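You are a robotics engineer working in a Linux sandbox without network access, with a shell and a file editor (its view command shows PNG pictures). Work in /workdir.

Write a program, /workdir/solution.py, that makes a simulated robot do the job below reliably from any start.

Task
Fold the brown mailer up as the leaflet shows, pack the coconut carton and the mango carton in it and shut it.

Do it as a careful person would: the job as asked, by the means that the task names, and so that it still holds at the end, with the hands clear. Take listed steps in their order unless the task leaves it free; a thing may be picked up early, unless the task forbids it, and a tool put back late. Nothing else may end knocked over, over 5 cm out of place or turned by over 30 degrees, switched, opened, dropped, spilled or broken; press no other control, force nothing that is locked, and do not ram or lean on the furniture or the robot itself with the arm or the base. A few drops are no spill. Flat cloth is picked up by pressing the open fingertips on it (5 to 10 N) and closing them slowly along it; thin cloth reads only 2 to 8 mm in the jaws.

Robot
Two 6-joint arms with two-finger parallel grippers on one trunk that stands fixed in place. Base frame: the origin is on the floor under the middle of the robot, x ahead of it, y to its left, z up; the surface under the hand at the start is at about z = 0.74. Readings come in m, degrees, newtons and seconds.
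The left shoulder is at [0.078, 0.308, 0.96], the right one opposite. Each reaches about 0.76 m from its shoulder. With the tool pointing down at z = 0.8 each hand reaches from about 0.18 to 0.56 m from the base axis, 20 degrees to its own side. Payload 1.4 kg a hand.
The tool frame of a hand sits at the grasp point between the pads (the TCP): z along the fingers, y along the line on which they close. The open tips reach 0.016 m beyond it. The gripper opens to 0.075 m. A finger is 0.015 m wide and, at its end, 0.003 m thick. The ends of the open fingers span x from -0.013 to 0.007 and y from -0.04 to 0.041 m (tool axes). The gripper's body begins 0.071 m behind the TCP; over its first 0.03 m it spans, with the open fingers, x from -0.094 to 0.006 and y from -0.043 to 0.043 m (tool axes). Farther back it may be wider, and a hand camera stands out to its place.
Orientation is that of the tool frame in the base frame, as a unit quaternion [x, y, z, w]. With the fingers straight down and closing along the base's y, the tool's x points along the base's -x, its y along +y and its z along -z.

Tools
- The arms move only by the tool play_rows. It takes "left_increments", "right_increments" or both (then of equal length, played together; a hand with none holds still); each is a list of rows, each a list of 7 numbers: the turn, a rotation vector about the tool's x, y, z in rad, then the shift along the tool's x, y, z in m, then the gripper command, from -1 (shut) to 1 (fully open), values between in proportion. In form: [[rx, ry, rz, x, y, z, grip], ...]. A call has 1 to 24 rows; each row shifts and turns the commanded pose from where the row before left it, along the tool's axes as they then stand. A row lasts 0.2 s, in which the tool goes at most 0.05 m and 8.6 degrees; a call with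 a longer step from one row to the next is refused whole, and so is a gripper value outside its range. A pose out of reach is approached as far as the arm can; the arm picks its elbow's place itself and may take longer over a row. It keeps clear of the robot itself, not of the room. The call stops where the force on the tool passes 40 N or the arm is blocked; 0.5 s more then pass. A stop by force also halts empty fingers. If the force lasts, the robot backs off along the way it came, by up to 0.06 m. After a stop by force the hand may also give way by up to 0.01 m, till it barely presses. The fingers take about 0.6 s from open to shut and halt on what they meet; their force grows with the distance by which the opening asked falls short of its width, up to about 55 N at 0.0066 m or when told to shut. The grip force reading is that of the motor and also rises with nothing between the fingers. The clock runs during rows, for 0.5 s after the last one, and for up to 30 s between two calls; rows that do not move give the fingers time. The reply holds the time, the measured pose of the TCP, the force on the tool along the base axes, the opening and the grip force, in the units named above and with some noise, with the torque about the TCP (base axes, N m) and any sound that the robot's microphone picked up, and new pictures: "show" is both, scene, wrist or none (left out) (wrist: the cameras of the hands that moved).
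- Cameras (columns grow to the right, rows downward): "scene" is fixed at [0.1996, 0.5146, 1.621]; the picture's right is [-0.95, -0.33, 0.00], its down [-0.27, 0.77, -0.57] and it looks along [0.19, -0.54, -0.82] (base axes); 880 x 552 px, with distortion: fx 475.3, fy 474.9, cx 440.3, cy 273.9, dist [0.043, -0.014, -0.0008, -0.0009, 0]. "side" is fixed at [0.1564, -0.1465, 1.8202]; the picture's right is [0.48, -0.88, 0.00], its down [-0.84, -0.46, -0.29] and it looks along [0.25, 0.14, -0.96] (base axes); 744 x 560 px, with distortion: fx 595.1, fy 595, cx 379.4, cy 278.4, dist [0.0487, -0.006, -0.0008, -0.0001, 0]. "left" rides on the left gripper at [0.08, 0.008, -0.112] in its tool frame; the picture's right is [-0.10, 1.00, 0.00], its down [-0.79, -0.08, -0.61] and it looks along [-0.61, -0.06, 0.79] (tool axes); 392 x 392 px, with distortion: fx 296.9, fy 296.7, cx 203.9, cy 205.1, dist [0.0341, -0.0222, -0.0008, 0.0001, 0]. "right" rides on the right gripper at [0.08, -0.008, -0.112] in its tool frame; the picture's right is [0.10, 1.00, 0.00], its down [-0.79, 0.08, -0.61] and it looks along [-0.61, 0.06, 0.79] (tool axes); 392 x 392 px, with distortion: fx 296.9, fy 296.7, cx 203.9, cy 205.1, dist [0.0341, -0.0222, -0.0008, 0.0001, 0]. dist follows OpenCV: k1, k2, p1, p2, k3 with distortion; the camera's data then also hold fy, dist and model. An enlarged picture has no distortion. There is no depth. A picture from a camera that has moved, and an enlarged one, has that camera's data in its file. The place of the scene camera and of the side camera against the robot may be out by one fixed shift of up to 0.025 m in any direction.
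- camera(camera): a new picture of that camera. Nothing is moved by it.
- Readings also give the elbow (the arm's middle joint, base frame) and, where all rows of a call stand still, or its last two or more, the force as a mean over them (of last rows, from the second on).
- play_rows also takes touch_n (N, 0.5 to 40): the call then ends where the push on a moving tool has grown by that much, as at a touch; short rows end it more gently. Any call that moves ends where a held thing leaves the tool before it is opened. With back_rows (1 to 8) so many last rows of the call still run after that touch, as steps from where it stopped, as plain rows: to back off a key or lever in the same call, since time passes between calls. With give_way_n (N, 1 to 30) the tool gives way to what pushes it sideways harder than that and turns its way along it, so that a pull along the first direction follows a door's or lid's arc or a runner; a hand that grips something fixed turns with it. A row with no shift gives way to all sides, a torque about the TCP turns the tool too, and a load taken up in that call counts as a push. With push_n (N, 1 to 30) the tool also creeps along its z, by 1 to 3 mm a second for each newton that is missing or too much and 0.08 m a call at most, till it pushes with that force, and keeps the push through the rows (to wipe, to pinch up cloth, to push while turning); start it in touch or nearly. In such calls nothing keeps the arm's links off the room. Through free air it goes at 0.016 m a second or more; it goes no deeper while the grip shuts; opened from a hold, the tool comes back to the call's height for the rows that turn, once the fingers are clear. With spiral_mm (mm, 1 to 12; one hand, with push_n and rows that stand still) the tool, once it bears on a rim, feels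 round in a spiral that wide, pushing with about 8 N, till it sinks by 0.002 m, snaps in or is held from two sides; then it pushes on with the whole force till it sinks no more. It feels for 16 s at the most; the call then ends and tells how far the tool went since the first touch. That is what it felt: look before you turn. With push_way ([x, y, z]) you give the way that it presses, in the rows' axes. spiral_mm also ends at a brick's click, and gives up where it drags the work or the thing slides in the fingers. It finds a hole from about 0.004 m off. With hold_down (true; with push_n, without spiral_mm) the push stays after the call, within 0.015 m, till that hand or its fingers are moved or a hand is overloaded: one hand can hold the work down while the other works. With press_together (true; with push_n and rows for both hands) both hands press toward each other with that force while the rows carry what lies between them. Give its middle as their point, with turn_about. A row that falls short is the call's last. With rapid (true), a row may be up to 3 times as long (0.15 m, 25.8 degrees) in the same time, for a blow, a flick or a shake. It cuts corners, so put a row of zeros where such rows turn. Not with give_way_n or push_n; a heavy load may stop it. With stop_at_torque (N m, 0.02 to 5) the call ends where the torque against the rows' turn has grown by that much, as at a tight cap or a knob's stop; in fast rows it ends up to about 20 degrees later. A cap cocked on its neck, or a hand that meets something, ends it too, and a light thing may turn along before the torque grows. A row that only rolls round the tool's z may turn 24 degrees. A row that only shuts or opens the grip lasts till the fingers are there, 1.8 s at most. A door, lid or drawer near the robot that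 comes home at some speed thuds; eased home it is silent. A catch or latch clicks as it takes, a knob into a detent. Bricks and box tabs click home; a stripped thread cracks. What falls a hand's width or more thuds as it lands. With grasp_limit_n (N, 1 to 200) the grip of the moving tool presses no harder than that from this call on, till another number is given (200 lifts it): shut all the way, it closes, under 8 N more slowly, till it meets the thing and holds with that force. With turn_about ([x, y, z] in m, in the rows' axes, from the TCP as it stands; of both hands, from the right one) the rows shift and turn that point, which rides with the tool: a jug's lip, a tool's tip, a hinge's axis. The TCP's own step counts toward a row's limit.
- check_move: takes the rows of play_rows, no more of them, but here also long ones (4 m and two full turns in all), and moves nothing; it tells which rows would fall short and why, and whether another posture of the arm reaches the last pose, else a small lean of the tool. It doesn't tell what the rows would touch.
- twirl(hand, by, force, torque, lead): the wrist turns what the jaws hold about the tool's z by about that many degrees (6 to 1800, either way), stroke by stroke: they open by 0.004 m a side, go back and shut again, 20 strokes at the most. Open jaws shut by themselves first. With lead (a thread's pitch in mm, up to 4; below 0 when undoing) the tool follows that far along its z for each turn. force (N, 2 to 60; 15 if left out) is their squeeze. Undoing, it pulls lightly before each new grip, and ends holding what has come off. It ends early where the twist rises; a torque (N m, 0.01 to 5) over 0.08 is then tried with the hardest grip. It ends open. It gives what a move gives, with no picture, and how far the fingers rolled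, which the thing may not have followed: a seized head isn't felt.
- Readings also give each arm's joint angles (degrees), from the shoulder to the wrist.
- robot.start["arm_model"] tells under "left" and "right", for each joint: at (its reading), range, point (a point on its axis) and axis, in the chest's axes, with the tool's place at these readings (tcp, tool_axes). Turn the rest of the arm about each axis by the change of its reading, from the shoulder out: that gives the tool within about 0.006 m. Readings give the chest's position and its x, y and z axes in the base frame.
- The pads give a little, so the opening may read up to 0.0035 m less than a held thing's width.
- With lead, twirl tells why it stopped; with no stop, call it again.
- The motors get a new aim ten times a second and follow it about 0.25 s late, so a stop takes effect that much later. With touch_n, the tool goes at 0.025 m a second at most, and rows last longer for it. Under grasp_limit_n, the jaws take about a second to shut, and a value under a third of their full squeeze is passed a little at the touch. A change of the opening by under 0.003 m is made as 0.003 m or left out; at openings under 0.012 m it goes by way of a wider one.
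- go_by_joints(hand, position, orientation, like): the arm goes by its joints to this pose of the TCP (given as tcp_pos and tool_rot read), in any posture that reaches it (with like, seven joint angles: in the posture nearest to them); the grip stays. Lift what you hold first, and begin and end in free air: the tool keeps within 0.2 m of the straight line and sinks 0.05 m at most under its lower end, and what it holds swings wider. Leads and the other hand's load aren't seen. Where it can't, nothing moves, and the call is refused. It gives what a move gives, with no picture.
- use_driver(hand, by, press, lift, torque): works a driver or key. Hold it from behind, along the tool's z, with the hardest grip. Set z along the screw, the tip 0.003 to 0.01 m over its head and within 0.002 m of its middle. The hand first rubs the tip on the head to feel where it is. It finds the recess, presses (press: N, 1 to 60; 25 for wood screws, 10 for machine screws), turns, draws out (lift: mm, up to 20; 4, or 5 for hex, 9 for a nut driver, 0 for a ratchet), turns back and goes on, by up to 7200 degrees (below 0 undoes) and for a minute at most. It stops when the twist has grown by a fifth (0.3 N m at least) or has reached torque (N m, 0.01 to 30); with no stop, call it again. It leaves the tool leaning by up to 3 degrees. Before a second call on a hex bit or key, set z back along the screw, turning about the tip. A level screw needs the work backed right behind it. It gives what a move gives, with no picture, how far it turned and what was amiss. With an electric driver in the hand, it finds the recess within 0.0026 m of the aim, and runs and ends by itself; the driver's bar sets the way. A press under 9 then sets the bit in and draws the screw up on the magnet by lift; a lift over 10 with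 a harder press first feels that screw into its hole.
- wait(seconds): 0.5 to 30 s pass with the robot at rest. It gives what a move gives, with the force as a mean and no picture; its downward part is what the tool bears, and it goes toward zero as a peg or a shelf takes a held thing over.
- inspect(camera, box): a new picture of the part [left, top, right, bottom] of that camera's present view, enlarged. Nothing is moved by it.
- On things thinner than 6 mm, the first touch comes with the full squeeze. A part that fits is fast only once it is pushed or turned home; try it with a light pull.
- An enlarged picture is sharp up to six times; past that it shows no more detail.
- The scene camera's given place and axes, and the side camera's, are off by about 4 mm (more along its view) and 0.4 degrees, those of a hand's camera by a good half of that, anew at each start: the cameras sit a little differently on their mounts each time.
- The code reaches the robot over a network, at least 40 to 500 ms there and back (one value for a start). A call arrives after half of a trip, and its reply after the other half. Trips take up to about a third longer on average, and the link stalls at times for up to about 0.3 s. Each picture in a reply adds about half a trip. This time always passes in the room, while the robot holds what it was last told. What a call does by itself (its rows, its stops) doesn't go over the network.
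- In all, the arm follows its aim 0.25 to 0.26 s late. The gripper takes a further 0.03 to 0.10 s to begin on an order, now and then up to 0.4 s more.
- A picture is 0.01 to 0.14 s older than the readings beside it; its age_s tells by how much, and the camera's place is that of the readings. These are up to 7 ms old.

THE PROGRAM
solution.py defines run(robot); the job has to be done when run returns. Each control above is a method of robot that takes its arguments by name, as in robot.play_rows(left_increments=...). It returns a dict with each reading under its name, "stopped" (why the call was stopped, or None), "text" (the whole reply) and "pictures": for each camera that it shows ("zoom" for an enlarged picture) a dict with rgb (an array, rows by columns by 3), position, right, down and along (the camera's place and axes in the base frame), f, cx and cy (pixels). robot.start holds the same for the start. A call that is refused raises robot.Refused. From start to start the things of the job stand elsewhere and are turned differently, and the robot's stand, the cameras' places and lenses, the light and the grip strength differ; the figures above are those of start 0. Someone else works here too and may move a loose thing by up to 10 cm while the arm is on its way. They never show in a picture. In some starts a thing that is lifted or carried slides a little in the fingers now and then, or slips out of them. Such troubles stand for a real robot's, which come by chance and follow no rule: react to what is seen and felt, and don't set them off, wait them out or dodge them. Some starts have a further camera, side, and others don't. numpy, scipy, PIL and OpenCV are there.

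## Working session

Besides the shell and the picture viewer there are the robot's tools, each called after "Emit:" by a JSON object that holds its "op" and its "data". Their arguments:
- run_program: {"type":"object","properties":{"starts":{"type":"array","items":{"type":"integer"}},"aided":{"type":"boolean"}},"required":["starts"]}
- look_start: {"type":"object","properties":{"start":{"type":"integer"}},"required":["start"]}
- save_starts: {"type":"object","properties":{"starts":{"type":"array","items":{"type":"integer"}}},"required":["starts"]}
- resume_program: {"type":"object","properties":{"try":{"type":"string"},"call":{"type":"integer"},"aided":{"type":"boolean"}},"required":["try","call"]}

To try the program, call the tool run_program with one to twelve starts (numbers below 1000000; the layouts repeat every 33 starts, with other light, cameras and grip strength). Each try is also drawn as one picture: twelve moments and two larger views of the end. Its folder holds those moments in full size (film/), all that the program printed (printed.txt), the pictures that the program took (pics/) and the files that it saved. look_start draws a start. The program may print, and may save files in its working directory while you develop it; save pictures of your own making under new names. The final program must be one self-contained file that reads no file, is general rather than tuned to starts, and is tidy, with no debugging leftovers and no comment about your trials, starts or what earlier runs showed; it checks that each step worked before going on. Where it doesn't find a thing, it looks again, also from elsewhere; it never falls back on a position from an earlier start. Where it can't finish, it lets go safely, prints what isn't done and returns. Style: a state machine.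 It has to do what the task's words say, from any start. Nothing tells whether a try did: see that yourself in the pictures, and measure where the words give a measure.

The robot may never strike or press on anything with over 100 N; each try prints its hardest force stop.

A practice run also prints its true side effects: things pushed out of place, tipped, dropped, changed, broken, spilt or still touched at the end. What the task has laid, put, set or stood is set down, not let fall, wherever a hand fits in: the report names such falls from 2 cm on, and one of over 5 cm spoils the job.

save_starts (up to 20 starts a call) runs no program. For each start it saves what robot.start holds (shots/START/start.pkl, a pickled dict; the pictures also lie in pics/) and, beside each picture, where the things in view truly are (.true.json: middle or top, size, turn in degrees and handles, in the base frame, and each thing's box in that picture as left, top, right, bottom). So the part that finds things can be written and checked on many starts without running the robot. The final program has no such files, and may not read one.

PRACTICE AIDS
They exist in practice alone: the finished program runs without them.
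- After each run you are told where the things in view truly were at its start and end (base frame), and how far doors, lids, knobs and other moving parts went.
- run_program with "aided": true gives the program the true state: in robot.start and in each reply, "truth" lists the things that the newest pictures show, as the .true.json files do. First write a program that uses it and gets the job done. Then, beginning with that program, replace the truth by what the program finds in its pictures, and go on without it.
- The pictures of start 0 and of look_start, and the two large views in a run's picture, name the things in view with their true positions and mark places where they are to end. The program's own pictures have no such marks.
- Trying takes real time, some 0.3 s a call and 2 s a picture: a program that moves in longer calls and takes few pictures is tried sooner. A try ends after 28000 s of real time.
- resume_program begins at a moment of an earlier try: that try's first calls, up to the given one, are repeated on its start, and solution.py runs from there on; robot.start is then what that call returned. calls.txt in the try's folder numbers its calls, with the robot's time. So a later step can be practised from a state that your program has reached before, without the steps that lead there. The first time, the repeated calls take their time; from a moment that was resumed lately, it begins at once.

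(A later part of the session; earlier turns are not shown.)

```bash
cd /workdir && wc -l src/* dev/* && cat src/a_base.py
```

```text
  360 src/a_base.py
  200 src/b_see.py
  131 src/c_fold.py
  236 src/d_job.py
    8 dev/build.py
   52 dev/dry.py
   89 dev/geo.py
  133 dev/harness.py
    2 dev/last.sh
  104 dev/lib0.py
  110 dev/model.py
   12 dev/sheet.py
   18 dev/util.py
   69 dev/wfit.py
 1524 total
"""Fold a roll-end mailer from its flat blank, pack two cartons in it and shut it.

Lengths are in mm and angles in degrees. "World" is the base frame with z counted
from the table top. The mailer's own frame has u to its right, v toward its lid, z up.
"""
from typing import NamedTuple

import cv2
import numpy as np
from scipy.ndimage import map_coordinates
from scipy.optimize import least_squares
from scipy.spatial.transform import Rotation

TABLE = np.array([0.0, 0.0, 740.0])
UP = np.array([0.0, 0.0, 1.0])
FINGER = 16.0           # fingertips beyond the TCP
OPEN = 75.0             # widest opening of the jaws


class Failed(Exception):
    """A step could not be done."""


# ---------------------------------------------------------------- geometry

def sind(a):
    return np.sin(np.radians(a))


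def cosd(a):
    return np.cos(np.radians(a))


def wrap(a):
    return (a + 180.0) % 360.0 - 180.0


def unit(v):
    v = np.asarray(v, float)
    return v / np.linalg.norm(v)


def rotation(vector):
    return Rotation.from_rotvec(vector).as_matrix()


def rotvec(matrix):
    return Rotation.from_matrix(matrix).as_rotvec()


def spin(axis, angle):
    return rotation(unit(axis) * np.radians(angle))


def heading(azimuth):
    return np.array([cosd(azimuth), sind(azimuth), 0.0])


def attitude(camera, lean=0.0, toward=0.0):
    """Tool axes: fingers down with the hand's camera at one azimuth, then leant toward another."""
    x = heading(camera)
    upright = np.stack([x, np.cross(-UP, x), -UP], axis=1)
    return spin(heading(toward + 90), lean) @ upright


class Frame:
    """A place on the table and a turn about the vertical."""

    def __init__(self, x, y, yaw):
        self.x, self.y, self.yaw = float(x), float(y), float(wrap(yaw))
        self.origin = np.array([self.x, self.y, 0.0])
        self.axes = spin(UP, yaw)

    def world(self, points):
        return self.origin + np.asarray(points, float) @ self.axes.T

    def local(self, points):
        return (np.asarray(points, float) - self.origin) @ self.axes


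# ---------------------------------------------------------------- arms

JOINT_RANGE = np.array([[-148, 173], [-88, 118], [2, 175], [-88, 88], [2, 178], [-118, 118]], float)
JOINT_FRICTION = np.radians([0.1, 0.2, 0.15, 0.5, 0.35, 0.5])
JOINT_STIFFNESS = np.array([350, 500, 500, 17, 11, 8.0])    # N m per rad
STIFFNESS = 1.8         # N per mm that a hand is commanded into the table
LINK_MASS = (1.0, 0.9, 0.45, 0.35, 0.7)
LENS = np.array([80.0, 0.0, -128.0])    # hand camera from the fingertips, tool axes
# Spread of the unknowns in an arm's error model: joint offsets, sag of four joints under
# their load, shift and tilt of the arm's mount, turn and shift of the camera's mount.
ARM_SPREAD = np.array([0.05] * 6 + [0.002, 0.002, 0.015, 0.02] + [10, 6, 5] + [0.012] * 2
                      + [0.006] * 3 + [2.0] * 3)
ARM_TERMS = 15


def posture(side, tip, axes):
    """The joints (point, axis) of an arm that holds this pose, and its room to the nearest limit."""
    upper, fore = 264.0, 252.2
    base = np.array([60.0, -300.0 * side, 220.0])
    along = axes[:, 2]
    wrist = tip - axes @ [44.0, 0.0, 165.7 + FINGER]
    azimuth = np.degrees(np.arctan2(*(wrist - base)[1::-1]))
    out, across = heading(azimuth), heading(azimuth + 90)

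    def ray(angle):
        return out * sind(angle) + UP * cosd(angle)

    pitch = np.degrees(np.arctan2(along @ out, along[2])) % 360
    zero_x = np.cross(across, ray(pitch))
    roll = np.degrees(np.arctan2(axes[:, 0] @ np.cross(along, zero_x), axes[:, 0] @ zero_x))
    shoulder, knuckle = base + 20 * out, wrist - 74 * ray(pitch)
    span = knuckle - shoulder
    reach = np.linalg.norm(span)
    bend = np.degrees(np.arccos(np.clip((reach ** 2 - upper ** 2 - fore ** 2) / (2 * upper * fore), -1, 1)))
    lift = np.degrees(np.arctan2(span @ out, span[2]) - np.arctan2(fore * sind(bend), upper + fore * cosd(bend)))
    angles = np.array([azimuth * side, lift, bend + 13.8, pitch - lift - bend - 13.8,
                       np.degrees(np.arccos(np.clip(along @ across, -1, 1))), roll])
    room = min((angles - JOINT_RANGE[:, 0]).min(), (JOINT_RANGE[:, 1] - angles).min(),
               (upper + fore - reach) / 2)
    joints = [(base, UP), (shoulder, across), (shoulder + upper * ray(lift), across),
              (knuckle, across), (wrist, ray(pitch - 90)), (wrist, along)]
    return joints, room


def error_terms(side, tip, axes):
    """How each unknown of the error model turns (rad) and shifts the hand at its fingertips."""
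    joints, _ = posture(side, tip, axes)

    def twist(point, axis):
        return np.r_[axis, np.cross(axis, tip - point)]

    points = [point for point, _ in joints[1:5]]
    centres = [(a + b) / 2 for a, b in zip(points, points[1:])] + [points[3], points[3] + 70 * axes[:, 2]]
    terms = [twist(*joint) for joint in joints]
    for j in range(1, 5):
        point, axis = joints[j]
        load = sum(np.cross(c - point, -9.8e-3 * m * UP) @ axis
                   for m, c in list(zip(LINK_MASS, centres))[j - 1:])
        terms.append(terms[j] * load)
    terms += [np.r_[0, 0, 0, e] for e in np.eye(3)]
    terms += [twist(joints[0][0], e) for e in np.eye(3)[:2]]
    terms += [twist(tip + axes @ LENS, e) for e in axes.T]
    terms += [np.r_[0, 0, 0, e] for e in axes.T]
    return np.array(terms).T


def joint_steps(side, pose, change):
    """The joints' turns that make a small change of a pose; damped, for an arm near full stretch."""
    scale = np.array([200, 200, 200, 1, 1, 1])
    joints = scale[:, None] * error_terms(side, *pose)[:, :6]
    return np.linalg.solve(joints.T @ joints + 50 * np.eye(6), joints.T @ (scale * change))


def difference(pose, other):
    """The turn (rad) and shift that take one pose (tip, axes) to another."""
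    return np.r_[rotvec(other[1] @ pose[1].T), other[0] - pose[0]]


def displaced(pose, change):
    return pose[0] + change[3:], rotation(change[:3]) @ pose[1]


class Pose(NamedTuple):
    """A hand's fingertips, axes and opening, and how far the load that it exerts bends each joint."""
    tip: np.ndarray
    axes: np.ndarray
    opening: float = 0.0
    strain: np.ndarray = np.zeros(6)

    def moved(self, by):
        return self._replace(tip=self.tip + by)


class Link:
    """The robot and its latest readings."""

    def __init__(self, robot):
        self.robot = robot
        self.readings = dict(robot.start)
        self.clicks = 0

    def call(self, name, **arguments):
        reply = getattr(self.robot, name)(**arguments)
        self.readings.update(reply)
        self.clicks += sum(line.count("click") for line in reply["text"].splitlines() if line.startswith("heard"))
        return reply

    def play(self, rows, **options):
        """Plays each arm's rows together; tells why they were stopped, if they were."""
        for first in range(0, len(next(iter(rows.values()))), 24):
            reply = self.call("play_rows", **options,
                              **{arm.name + "_increments": each[first:first + 24] for arm, each in rows.items()})
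            for arm in rows:
                if reply["stopped"] or arm.name + " hand out of reach" in reply["text"]:
                    arm.stay()
                    return reply["stopped"] or "out of reach"
        return None


class Arm:
    """One arm, moved by the true place of the point between its fingertips.

    The aim is the pose that it should read. The pose sent leads the aim by what each soft
    joint loses: a steady part, learnt in free air, its friction, and its strain under a load."""

    def __init__(self, link, name):
        self.link, self.name = link, name
        self.side = 1 if name == "right" else -1
        self.model = np.zeros(len(ARM_SPREAD))
        self.steady, self.friction, self.strain = np.zeros((3, 6))
        self.aim = self.sent = self.reading()
        self.opening = self.gap()

    def reading(self):
        axes = Rotation.from_quat(self.link.readings[self.name + "_tool_rot"]).as_matrix()
        tcp = np.array(self.link.readings[self.name + "_tcp_pos"]) * 1000 - TABLE
        return tcp + FINGER * axes[:, 2], axes

    def gap(self):
        return self.link.readings[self.name + "_finger_gap"] * 1000

    def force(self):
        return np.array(self.link.readings[self.name + "_contact_force"])

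    def error(self, pose):
        return error_terms(self.side, *pose[:2])[:, :ARM_TERMS] @ self.model[:ARM_TERMS]

    def as_read(self, pose):
        return displaced(pose, -self.error(displaced(pose, -self.error(pose))))

    def pose(self):
        return Pose(*displaced(self.reading(), self.error(self.reading())), self.gap())

    def target(self):
        return Pose(*displaced(self.aim, self.error(self.aim)), self.opening)

    def exerting(self, pose, force, at=(0.0, 0.0, 0.0)):
        """The pose with a force exerted at a point of the hand, given in its axes from the fingertips."""
        wrench = np.r_[np.cross(pose.axes @ at, force), force] / 1000
        return pose._replace(strain=wrench @ error_terms(self.side, *pose[:2])[:, :6] / JOINT_STIFFNESS)

    def room(self, pose):
        return posture(self.side, *self.as_read(pose))[1]

    def stay(self):
        """Takes the pose where the arm has stopped as its aim."""
        self.aim = self.sent = self.reading()
        self.steady, self.strain = np.zeros((2, 6))

    def stay_on_line(self, aim, sent, way, beyond=0.0):
        """The robot has ended a move along a line by itself, with its command so far beyond the hand."""
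        tip = self.reading()[0]
        self.aim = aim[0] + way * ((tip - aim[0]) @ way), aim[1]
        self.sent = sent[0] + way * ((tip - sent[0]) @ way + beyond), sent[1]
        self.steady = joint_steps(self.side, self.aim, difference(self.aim, self.sent)) - self.friction - self.strain

    def lead(self, step):
        self.friction = np.clip(self.friction + 6 * step, -JOINT_FRICTION, JOINT_FRICTION)

    def miss(self):
        return np.linalg.norm(self.reading()[0] - self.aim[0])

    def learn(self, most=25.0):
        """Adds what lies between the hand and its aim to the steady lead."""
        step = joint_steps(self.side, self.aim, difference(self.reading(), self.aim))
        step *= min(0.85, most / (self.miss() + 1e-6))
        self.steady += step
        self.lead(step)

    def row(self, aim):
        joints = error_terms(self.side, *aim)[:, :6]
        self.lead(joint_steps(self.side, aim, difference(self.aim, aim)))
        change = difference(self.sent, displaced(aim, joints @ (self.steady + self.friction + self.strain)))
        change /= max(1.0, np.linalg.norm(change[:3]) / 0.145, np.linalg.norm(change[3:]) / 47)
        (tip, axes), (next_tip, next_axes) = self.sent, displaced(self.sent, change)
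        self.aim, self.sent = aim, (next_tip, next_axes)
        shift = axes.T @ (next_tip - tip - FINGER * (next_axes[:, 2] - axes[:, 2])) / 1000
        grip = np.clip(2 * self.opening / OPEN - 1, -1, 1)
        return [float(value) for value in (*rotvec(axes.T @ next_axes), *shift, grip)]

    def rows(self, way, step, count=None):
        """Rows through the poses of a way, at most step mm each."""
        rows = []
        last = self.target()._replace(strain=self.strain)
        for pose in way:
            change, bend = difference(last, pose), pose.strain - last.strain
            size = max(np.linalg.norm(change[3:]) / step, np.linalg.norm(change[:3]) / 0.12,
                       np.abs(bend * [600, 600, 400, 200, 150, 50]).max() / step)
            parts = count or int(size + 0.999) or 1
            for share in np.arange(1, parts + 1) / parts:
                self.opening = last.opening + share * (pose.opening - last.opening)
                self.strain = last.strain + share * bend
                rows.append(self.row(self.as_read(displaced(last, share * change))))
            last = pose
        return rows

    def rest_rows(self, count):
        return [self.row(self.aim) for _ in range(count)]

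    def play(self, rows, **options):
        return self.link.play({self: rows}, **options)

    def follow(self, way, step=30.0, rest=0, **options):
        """Goes through the poses; where card only slides between the jaws, it goes on."""
        for _ in range(3):
            steady = self.steady.copy()
            stop = self.play(self.rows(way, step) + self.rest_rows(rest), **options)
            if not stop or "left the tool" not in stop:
                break
            self.steady = steady
            way = way[int(np.argmin([np.linalg.norm(pose.tip - self.pose().tip) for pose in way])):]
        return stop

    def stroke(self, way, parts, step=8.0, **options):
        """Follows a way against a flap, and between its parts makes up for what the hand falls behind."""
        steady = self.steady.copy()
        for part in np.array_split(np.arange(len(way)), parts):
            if part[0]:
                self.learn(6.0)
            self.follow([way[k] for k in part], step, **options)
        self.steady, self.strain = steady, self.strain + self.steady - steady

    def move(self, tip=None, axes=None, opening=None, **options):
        now = self.target()
        return self.follow([Pose(now.tip if tip is None else np.asarray(tip, float),
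                                 now.axes if axes is None else axes,
                                 now.opening if opening is None else opening)], **options)

    def shift(self, by, **options):
        return self.move(self.target().tip + by, **options)

    def grip(self, opening, rest=3, **options):
        """Moves the fingers alone."""
        return self.follow([self.target()._replace(opening=opening, strain=self.strain)], rest=rest, **options)

    def settle(self, within=1.2):
        """Corrects a small miss; a larger one that stays means that something is in the way."""
        steady = self.steady.copy()
        for _ in range(3):
            if self.miss() < within and np.linalg.norm(difference(self.reading(), self.aim)[:3]) < 0.015:
                return
            self.learn(4.0)
            self.play(self.rest_rows(2))
        if self.miss() > 5:
            self.steady = steady
            raise Failed(f"something is in the {self.name} hand's way")

    def touch(self, by, force=4.0):
        """Goes slowly by so much, or until it meets something."""
        aim, sent = self.aim, self.sent
        met = self.shift(by, step=5.0, touch_n=force)
        if met:
            self.stay_on_line(aim, sent, unit(by))
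        return bool(met)

    def hold_down(self, force):
        steady = self.steady
        self.play(self.rest_rows(5), push_n=force, hold_down=True, push_way=(-self.sent[1][2]).tolist())
        self.stay_on_line(self.aim, self.sent, -UP, force / STIFFNESS)
        self.steady, self.strain = steady, self.strain + self.steady - steady
```

```bash
cd /workdir && cat src/c_fold.py src/d_job.py
```

```text
# ---------------------------------------------------------------- the mailer's creases

HINGE_Z = CARD / 2
WALL_V, WALL = 56.5, 63.5           # creases of the front and back wall; their height
EAR_U, EAR = 89.5, 53.0             # creases of the ears; their length
SIDE_U, SIDE = 93.2, 63.1           # creases of the outer side walls; their height
RIM, INNER = 6.7, 62.0              # width of a side wall's top; height of the inner wall
RIGHT, BACK = np.eye(3)[:2]


class Crease:
    """A fold line: a point on it, the way its flap lies at 0 degrees, and the way it rises."""

    def __init__(self, point, out, rise):
        self.point, self.out, self.rise = (np.array(each, float) for each in (point, out, rise))

    def along(self, angle):
        return self.out * cosd(angle) + self.rise * sind(angle)

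    def at(self, radius, angle, behind=0.0):
        """A point so far out on the flap, and so far behind its middle plane."""
        return self.point + radius * self.along(angle) - behind * self.along(angle + 90)

    def beside(self, angle, radius, u):
        """The crease of a flap on this one's side edge."""
        return Crease([u, *self.at(radius, angle)[1:]], RIGHT, self.along(angle + 90))

    def astride(self, angle, camera):
        """Tool axes that point down this flap, with the camera toward one end of the crease."""
        z, x = -self.along(angle), np.cross(self.out, self.rise)
        x = x * np.sign(x @ camera)
        return np.stack([x, np.cross(z, x), z], axis=1)


FRONT_WALL = Crease([0, -WALL_V, HINGE_Z], -BACK, UP)
BACK_WALL = Crease([0, WALL_V, HINGE_Z], BACK, UP)
OUTER_WALL = Crease([SIDE_U, 0, HINGE_Z], RIGHT, UP)
INNER_WALL = Crease([SIDE_U + SIDE + RIM, 0, HINGE_Z], RIGHT, UP)


def inner_wall(outer, rim, v):
    """The inner wall's crease, with the outer wall at one angle and its top at another to it."""
    point = OUTER_WALL.at(SIDE, outer) + RIM * OUTER_WALL.along(outer + rim)
    return Crease(point + v * BACK, RIGHT, UP)


def arc(first, last, step=8.0):
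    return np.linspace(first, last, int(abs(last - first) / step) + 2)


class Hand:
    """An arm in the mailer's frame, mirrored so that u grows toward that arm's own side."""

    def __init__(self, arm, box):
        self.arm, self.box = arm, box
        self.mirror = np.array([arm.side, 1.0, 1.0])

    def vector(self, direction):
        return self.box.axes @ (self.mirror * direction)

    def pose(self, point, axes, opening=0.0, finger=None, force=None):
        """The pose with the fingertips at a point; with finger, only the one on that side."""
        x, z = self.vector(axes[:, 0]), self.vector(axes[:, 2])
        y = np.cross(z, x)
        tip = self.box.world(self.mirror * point)
        if finger is not None:
            tip = tip - y * np.sign(y @ self.vector(finger)) * opening / 2
        pose = Pose(tip, np.stack([x, y, z], axis=1), opening)
        return pose if force is None else self.arm.exerting(pose, self.vector(force))

    def place(self, finger=None):
        """Where the fingertips are; with finger, only the one on that side."""
        tip, axes = self.arm.pose()[:2]
        if finger is not None:
            tip = tip + axes[:, 1] * np.sign(axes[:, 1] @ self.vector(finger)) * self.arm.gap() / 2
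        return self.mirror * self.box.local(tip)

    def axes(self):
        x, _, z = (self.mirror[:, None] * (self.box.axes.T @ self.arm.target().axes)).T
        return np.stack([x, np.cross(z, x), z], axis=1)

    def go(self, point, axes, opening=0.0, finger=None, **options):
        return self.arm.follow([self.pose(point, axes, opening, finger)], **options)

    def arrive(self, way, within=1.5):
        """Goes to the first pose in free air, then exactly to the last."""
        self.arm.follow(way[:1], step=40, rest=1)
        self.arm.learn()
        self.arm.follow(way[1:], step=20, rest=1)
        self.arm.settle(within)

    def come_down(self, point, axes, opening=0.0, finger=None, over=95.0):
        self.arrive([self.pose([*point[:2], z], axes, opening, finger) for z in (max(over, point[2]), point[2])])

    def rise(self, to=100.0):
        self.arm.shift(UP * max(0.0, to - self.place()[2]))

    def feel(self, point, axes, opening=0.0, finger=None):
        """Sets a fingertip down on what lies flat at a point; tells at what height that is."""
        self.go(np.array(point) - 5 * UP, axes, opening, finger, step=4, rest=2)
        return self.place(finger)[2]

    def press(self, u, v, axes, force=23.0):
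        """Holds the mailer's floor down with the closed fingertips."""
        self.come_down([u, v, 14], axes)
        level = self.feel([u, v, CARD], axes)
        self.arm.follow([self.pose([u, v, level], axes, force=-0.8 * force * UP)], step=4)
        self.arm.hold_down(force)

    def peel(self, crease, length, axes, push, height, opening=32.0):
        """Bends a flap up off the table by the friction of one finger's pad, pressed against its edge."""
        self.come_down(crease.at(length + 6, 0, -10), axes, opening, crease.out, over=40)
        level = self.feel(crease.at(length + 6, 0, HINGE_Z), axes, opening, crease.out) - HINGE_Z - 1.5
        way = [(length + 3, 0), (length - 15, 0)]
        way += [(np.sqrt(length ** 2 - lift ** 2) - push, lift) for lift in (1, 3, 5, 7, *np.arange(9, height + 1, 3))]
        self.arm.follow([self.pose(crease.at(radius, 0, -level - lift), axes, opening, crease.out)
                         for radius, lift in way], step=4, rest=4)

    def scoop(self, crease, length, angle, camera, opening=32.0):
        """Gets one finger under a flap that stands a little open, and swings it up between the jaws."""
        axes = crease.astride(min(angle, 52), camera)
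        self.go(crease.at(length + 14, 0, -18), self.axes(), opening, crease.out, step=12)
        self.come_down(crease.at(length + 8, 0, -10), axes, opening, crease.out, over=12)
        level = self.feel(crease.at(length + 8, 0, 0), axes, opening, crease.out) - HINGE_Z
        way = [self.pose(crease.at(radius, 0, -level - lift), axes, opening, crease.out)
               for radius, lift in ((length + 4, 1.5), (length - 12, 1.5))]
        way += [self.pose(crease.at(length - 14, a, 1), crease.astride(max(a, 52), camera), opening, crease.out)
                for a in arc(10, angle)]
        self.arm.follow(way, step=6)


# ---------------------------------------------------------------- the job

ROLL_AXES, ROLL_V = attitude(270, 45, 270), 23.0    # the hand leans clear of the upright lid
JAW_ROOT = np.array([6.5, 0.0, -73.0])              # where the jaws cross, from the fingertips


class Job:
    def __init__(self, robot):
        self.link = Link(robot)
        self.arms = [Arm(self.link, "left"), Arm(self.link, "right")]
        self.box = None

    def hands(self, side=1):
        """The hand of that side, and the other."""
        left, right = (Hand(arm, self.box) for arm in self.arms)
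        return (right, left) if side > 0 else (left, right)

    def park(self, arm):
        tip = arm.target().tip
        arm.move([*tip[:2], max(tip[2], 150)])
        arm.move([300, -400 * arm.side, 200], attitude(180), step=45)

    def wrist_view(self, arm):
        picture = self.link.call("camera", camera=arm.name)["pictures"][arm.name]
        view = View(picture)
        tip, axes = arm.reading()
        view.hide(tip + hand_shape(arm.gap()) @ axes.T, 9)
        return view

    def calibrate(self, doubt=20.0):
        calibration = Calibration(self.arms, self.box, doubt)
        for side in (-1, 1):
            for u, v, z, camera, lean, toward in (
                    (110, 0, 130, 270, 0, 0), (30, -110, 70, 0, 12, 270), (40, -10, 70, 0, 15, 270),
                    (100, -50, 60, 0, 45, 0), (130, 85, 60, 270, 12, 0), (90, 30, 70, 270, 40, 275),
                    (215, 0, 60, 270, 12, 0), (130, 0, 80, 270, 60, 345), (80, 0, 70, 270, 25, 270),
                    (20, 30, 80, 315, 0, 0)):
                hand = self.hands(side)[0]
                hand.go([u, v, z], attitude(camera, lean, toward), OPEN, rest=2)
                calibration.add(hand.arm, self.wrist_view(hand.arm))
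                self.box = calibration.frame
            self.park(hand.arm)

    def start_front_wall(self):
        """Peels up the right front ear and lifts the front wall by it."""
        hand, holder = self.hands(1)
        holder.press(22, 28, attitude(270, 22, 0))
        ear, axes = FRONT_WALL.beside(0, 26, EAR_U), attitude(270, 14, 0)
        hand.go(ear.at(45, 0, -100), axes, 32, step=40)
        hand.peel(ear, EAR, axes, 25, 30)

        def pose(angle, opening, radius=26):
            ear = FRONT_WALL.beside(angle, 38, EAR_U)
            return hand.pose(ear.at(radius, 52), ear.astride(52, FRONT_WALL.along(angle)), opening)

        hand.scoop(ear, EAR, 52, -BACK)
        hand.arm.follow([pose(0, 12)], step=5)
        hand.arm.follow([pose(0, 0)], rest=3)
        hand.arm.follow([pose(angle, 0) for angle in arc(0, 36, 4)], rest=5)
        hand.arm.follow([pose(angle, 0) for angle in arc(36, 17, 6)] + [pose(17, 24)] * 2 + [pose(17, 24, 75)], step=12)
        hand.rise(70)

    def bend_front_wall(self, rest, over, dwell):
        """Pushes the front wall from its rest to an angle with one finger's pad."""
        hand, holder = self.hands(1)
        crease = Crease([24, -WALL_V, HINGE_Z], -BACK, UP)

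        def pose(angle, load=1.0, clear=0.0):
            axes = spin(RIGHT, 14) @ attitude(0, 36, 0)
            tip = crease.at(WALL, angle, 1) - 10 * crease.along(76) if angle < 76 else crease.at(WALL - 10, angle, 1)
            force = 4.5 * crease.along(angle + 90) - np.interp(angle, (40, 76), (2, 0)) * crease.along(angle)
            tip[2] = max(tip[2], 5.5)
            return hand.pose(tip - clear * BACK, axes, np.interp(angle, (30, 90), (50, 30)), crease.out, load * force)

        start = pose(rest, 0, 10)
        hand.arrive([start.moved((90 - start.tip[2]) * UP), start.moved(8 * UP)], 2.0)
        hand.arm.follow([start], step=4)
        for part in np.array_split(arc(rest, over), 5):
            hand.arm.follow([pose(angle) for angle in part], step=6)
        self.link.call("wait", seconds=dwell)
        hand.arm.follow([pose(angle, np.interp(angle, (over * 0.7, over), (0, 1))) for angle in arc(over, over * 0.5)], step=8)
        hand.arm.shift(hand.vector([25, -4, 50]))

    def flatten_front_ear(self, wall):
        """Presses the bent ear flat again, near its foot, where that leaves the wall standing."""
        hand, holder = self.hands(1)
        ear, axes = FRONT_WALL.beside(wall, 13, EAR_U), attitude(270, 14, 0)
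        hand.come_down(ear.at(42, 45), axes, over=60)
        hand.go(ear.at(42, 0, 4), axes, step=5, rest=12)
        hand.rise(70)

    def turn_front_ear(self, side, wall=85.0, over=150.0):
        """Pushes the ear round near its foot, where that doesn't tip the wall, far enough that it will stay."""
        hand, holder = self.hands(side)
        ear = FRONT_WALL.beside(wall, 8, EAR_U)

        def pose(angle, load=0.0):
            axes = attitude(np.interp(angle, (30, 150), (205, 250)), 17, np.interp(angle, (0, 90, 150), (295, 355, 385)))
            tip = ear.at(39, angle, np.interp(angle, (0, 70), (4.5, 7.5)))
            return hand.pose([*tip[:2], np.interp(angle, (60, 150), (9, 7))], axes, force=load * ear.along(angle + 90))

        hand.arrive([pose(-55).moved(70 * UP), pose(-55)], 2.0)
        for part in np.array_split(arc(-45, over), 6):
            hand.arm.follow([pose(angle, 2.2) for angle in part], step=8)
        self.link.call("wait", seconds=6)
        hand.arm.follow([pose(angle) for angle in arc(over - 10, 72, 15)], step=12)
        hand.rise(85)

    def turn_back_ear(self, side):
        """Turns the ear over like a page, far enough that it will stay upright."""
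        hand, holder = self.hands(side)
        ear = BACK_WALL.beside(0, 30, EAR_U)
        hand.go(ear.at(45, 0, -100), attitude(270, 14, 0), 32, step=40)
        hand.peel(ear, EAR, attitude(270, 14, 0), 25, 30)
        hand.scoop(ear, EAR, 52, -BACK)

        def pose(angle, load):
            axes = attitude(270, np.interp(angle, (52, 85), (38, 12)), 0)
            return hand.pose(ear.at(44, angle, 1.3), axes, 32, RIGHT, load * ear.along(angle + 90))

        hand.arm.follow([pose(angle, 1.8) for angle in arc(56, 150)], step=8, rest=2)
        self.link.call("wait", seconds=6)
        hand.arm.follow([pose(angle, 0) for angle in arc(140, 80, 15)], step=12)
        hand.rise(85)

    def bend_side(self, side, over=80.0):
        """Peels up a side strip and swings it nearly upright, so that it stays half up."""
        hand, holder = self.hands(side)
        flap, axes = inner_wall(0, 0, -5), attitude(270, 14, 0)
        hand.go(flap.at(50, 0, -100), axes, 32, step=40)
        hand.peel(flap, INNER, axes, 22, 48)
        hand.scoop(flap, INNER, 26, -BACK)

        def pose(outer, inner, load):
            flap = inner_wall(outer, inner / 3, np.interp(outer, (10, 50), (-5, -14)))
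            lean = np.interp(outer + inner, (52, 100), (38, 8))
            axes = spin(RIGHT, np.interp(outer, (10, 45), (0, 28))) @ attitude(270, lean, 0)
            return hand.pose(flap.at(46, outer + inner, 1.3), axes, 32, RIGHT, load * flap.along(outer + inner + 90))

        hand.arm.stroke([pose(outer, np.interp(outer, (4, 20), (28, 35)), 1.0) for outer in arc(4, over, 6)], 5, 10)
        self.link.call("wait", seconds=6)
        hand.arm.follow([pose(outer, np.interp(outer, (40, over), (8, 30)), 0) for outer in arc(over - 6, 36, 10)], step=15)
        hand.rise(140)

    def nudge_front_wall(self, side):
        """Pushes the front wall upright from outside, as far as its ears let it."""
        hand, holder = self.hands(side)
        crease, axes = Crease([72, -WALL_V, HINGE_Z], -BACK, UP), attitude(215, 17, 330)
        hand.come_down(crease.at(52, 62), axes, over=110)
        hand.arm.follow([hand.pose(crease.at(52, angle, 4.5), axes, force=2 * BACK) for angle in arc(70, 95)], step=5, rest=3)
        hand.arm.follow([hand.pose(crease.at(52, 72, 4.5), axes)], step=6)
        hand.rise(110)

    def back_ear_pose(self, hand, angle, lean, opening=0.0, lift=0.0, press=0.0, ear=76):
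        point = BACK_WALL.beside(angle, 40, EAR_U).at(31 + lift, ear)
        axes = spin(BACK_WALL.along(angle), 90 - ear) @ attitude(270, lean, 270)
        return hand.pose(point, axes, opening, force=-press * UP)

    def turn_back_wall(self, start, end, lean):
        """The left hand takes the back wall by its ear and turns it up."""
        hand, holder = self.hands(-1)
        hand.arrive([self.back_ear_pose(hand, start, lean, 46, lift, ear=88) for lift in (55, 0)], 2.0)
        hand.arm.follow([self.back_ear_pose(hand, start, lean, opening) for opening in (14, 0)], step=4, rest=4, grasp_limit_n=200)
        for part in np.array_split(arc(start, end, 4), 3):
            hand.arm.follow([self.back_ear_pose(hand, angle, angle - start + lean) for angle in part], step=6)

    def raise_back_wall(self):
        hand, holder = self.hands(-1)
        start = 0
        while start < 33:
            end = start + 52
            self.turn_back_wall(start, end, 2)
            self.link.call("wait", seconds=6)
            rest = 0.63 * (end - 16)
            hand.arm.follow([self.back_ear_pose(hand, angle, angle - start + 2) for angle in arc(end, rest + 3)], step=8)
            hand.arm.follow([self.back_ear_pose(hand, rest + 3, rest - start + 5, 46, ear=ear) for ear in (76, 88)])
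            start = rest
        self.turn_back_wall(start, 89, start - 37)
        hand.arm.follow([self.back_ear_pose(hand, 89, 52, press=6)], step=4, rest=2)
        holder.rise(135)

    def roll_pose(self, hand, outer, inner, load=0.0, drag=0.0):
        """The hand with its inner finger's back on the inner wall, near the wall's edge."""
        flap, angle = inner_wall(outer, inner / 2, ROLL_V), outer + inner
        tip = flap.at(INNER, angle) + flap.at(-17, max(angle, 90), 3.5) - flap.point
        opening = np.interp(inner, (100, 125), (OPEN, SIDE_U + 3 - tip[0]))
        return hand.pose(tip, ROLL_AXES, opening, -RIGHT, load * flap.along(angle + 90) - drag * UP)

    def roll_side(self, side, rest=40.0):
        """One finger carries the inner wall over the ears and down; the other meets it outside the outer wall."""
        hand, holder = self.hands(side)
        start = self.roll_pose(hand, rest - 6, 16).moved(hand.vector(10 * RIGHT))
        hand.arrive([start.moved(60 * UP), start], 3.0)
        way = [self.roll_pose(hand, outer, np.interp(outer, (rest, rest + 15, 88), (18, 35, 40)), 1.0)
               for outer in arc(rest, 88)]
        way += [self.roll_pose(hand, 90, inner, np.interp(inner, (40, 110, 130), (1.5, 2.5, 0)),
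                               np.interp(inner, (110, 130), (0, 2.5))) for inner in arc(46, 165)]
        hand.arm.stroke(way, 9, 7, grasp_limit_n=25)

    def seat_side(self, side):
        """Squeezes the rolled wall so that its tabs stand over their slots, and presses its top with the jaws' root."""
        hand, holder = self.hands(side)
        arm, clicks = hand.arm, self.link.clicks
        pose, told = hand.pose([SIDE_U - RIM / 2, ROLL_V, 17], ROLL_AXES, 16), 12.0

        def bear(force, opening):
            way = force * hand.vector([0, 0.15, -1])
            arm.follow([arm.exerting(pose._replace(opening=opening), way, JAW_ROOT)], step=6, rest=2)

        bear(told, 16)
        arm.grip(0, 4)
        arm.grip(0, 1, grasp_limit_n=8)
        for opening, force in ((0, 20), (0, 27), (0, 33), (14, 30), (14, 34)):
            told += np.clip(force - arm.force()[2], -8, 8)
            bear(told, opening)

    def drag(self, spots, frames, force=7.0):
        """Slides the flat blank through the frames with each hand's fingertips pressed on a spot of it."""
        ways = {}
        for arm, spot in zip(self.arms, spots):
            axes = attitude(180 + 15 * arm.side)
            tips = [frame.world([*spot, 0]) for frame in frames]
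            arm.follow([Pose(tips[0] + 110 * UP, axes)], step=40, rest=1)
            arm.learn()
            arm.move(tips[0] + 20 * UP, rest=1)
            arm.settle(2.0)
            arm.touch(-35 * UP)
            lag = 1.5 * force * unit(tips[-1] - tips[-2])
            tips = tips[:1] * 4 + tips[1:] + [tips[-1] + lag] * 3 + tips[-1:]
            ways[arm] = [Pose(tip + arm.target().tip[2] * UP, axes) for tip in tips]
        self.link.play({arm: arm.rows(way, 0, 1) for arm, way in ways.items()}, push_n=force)
        for arm in self.arms:
            arm.stay_on_line(arm.aim, arm.sent, -UP, force / STIFFNESS)
        self.link.play({arm: arm.rows([way[-1].moved(100 * UP)], 0, 4) for arm, way in ways.items()})
```

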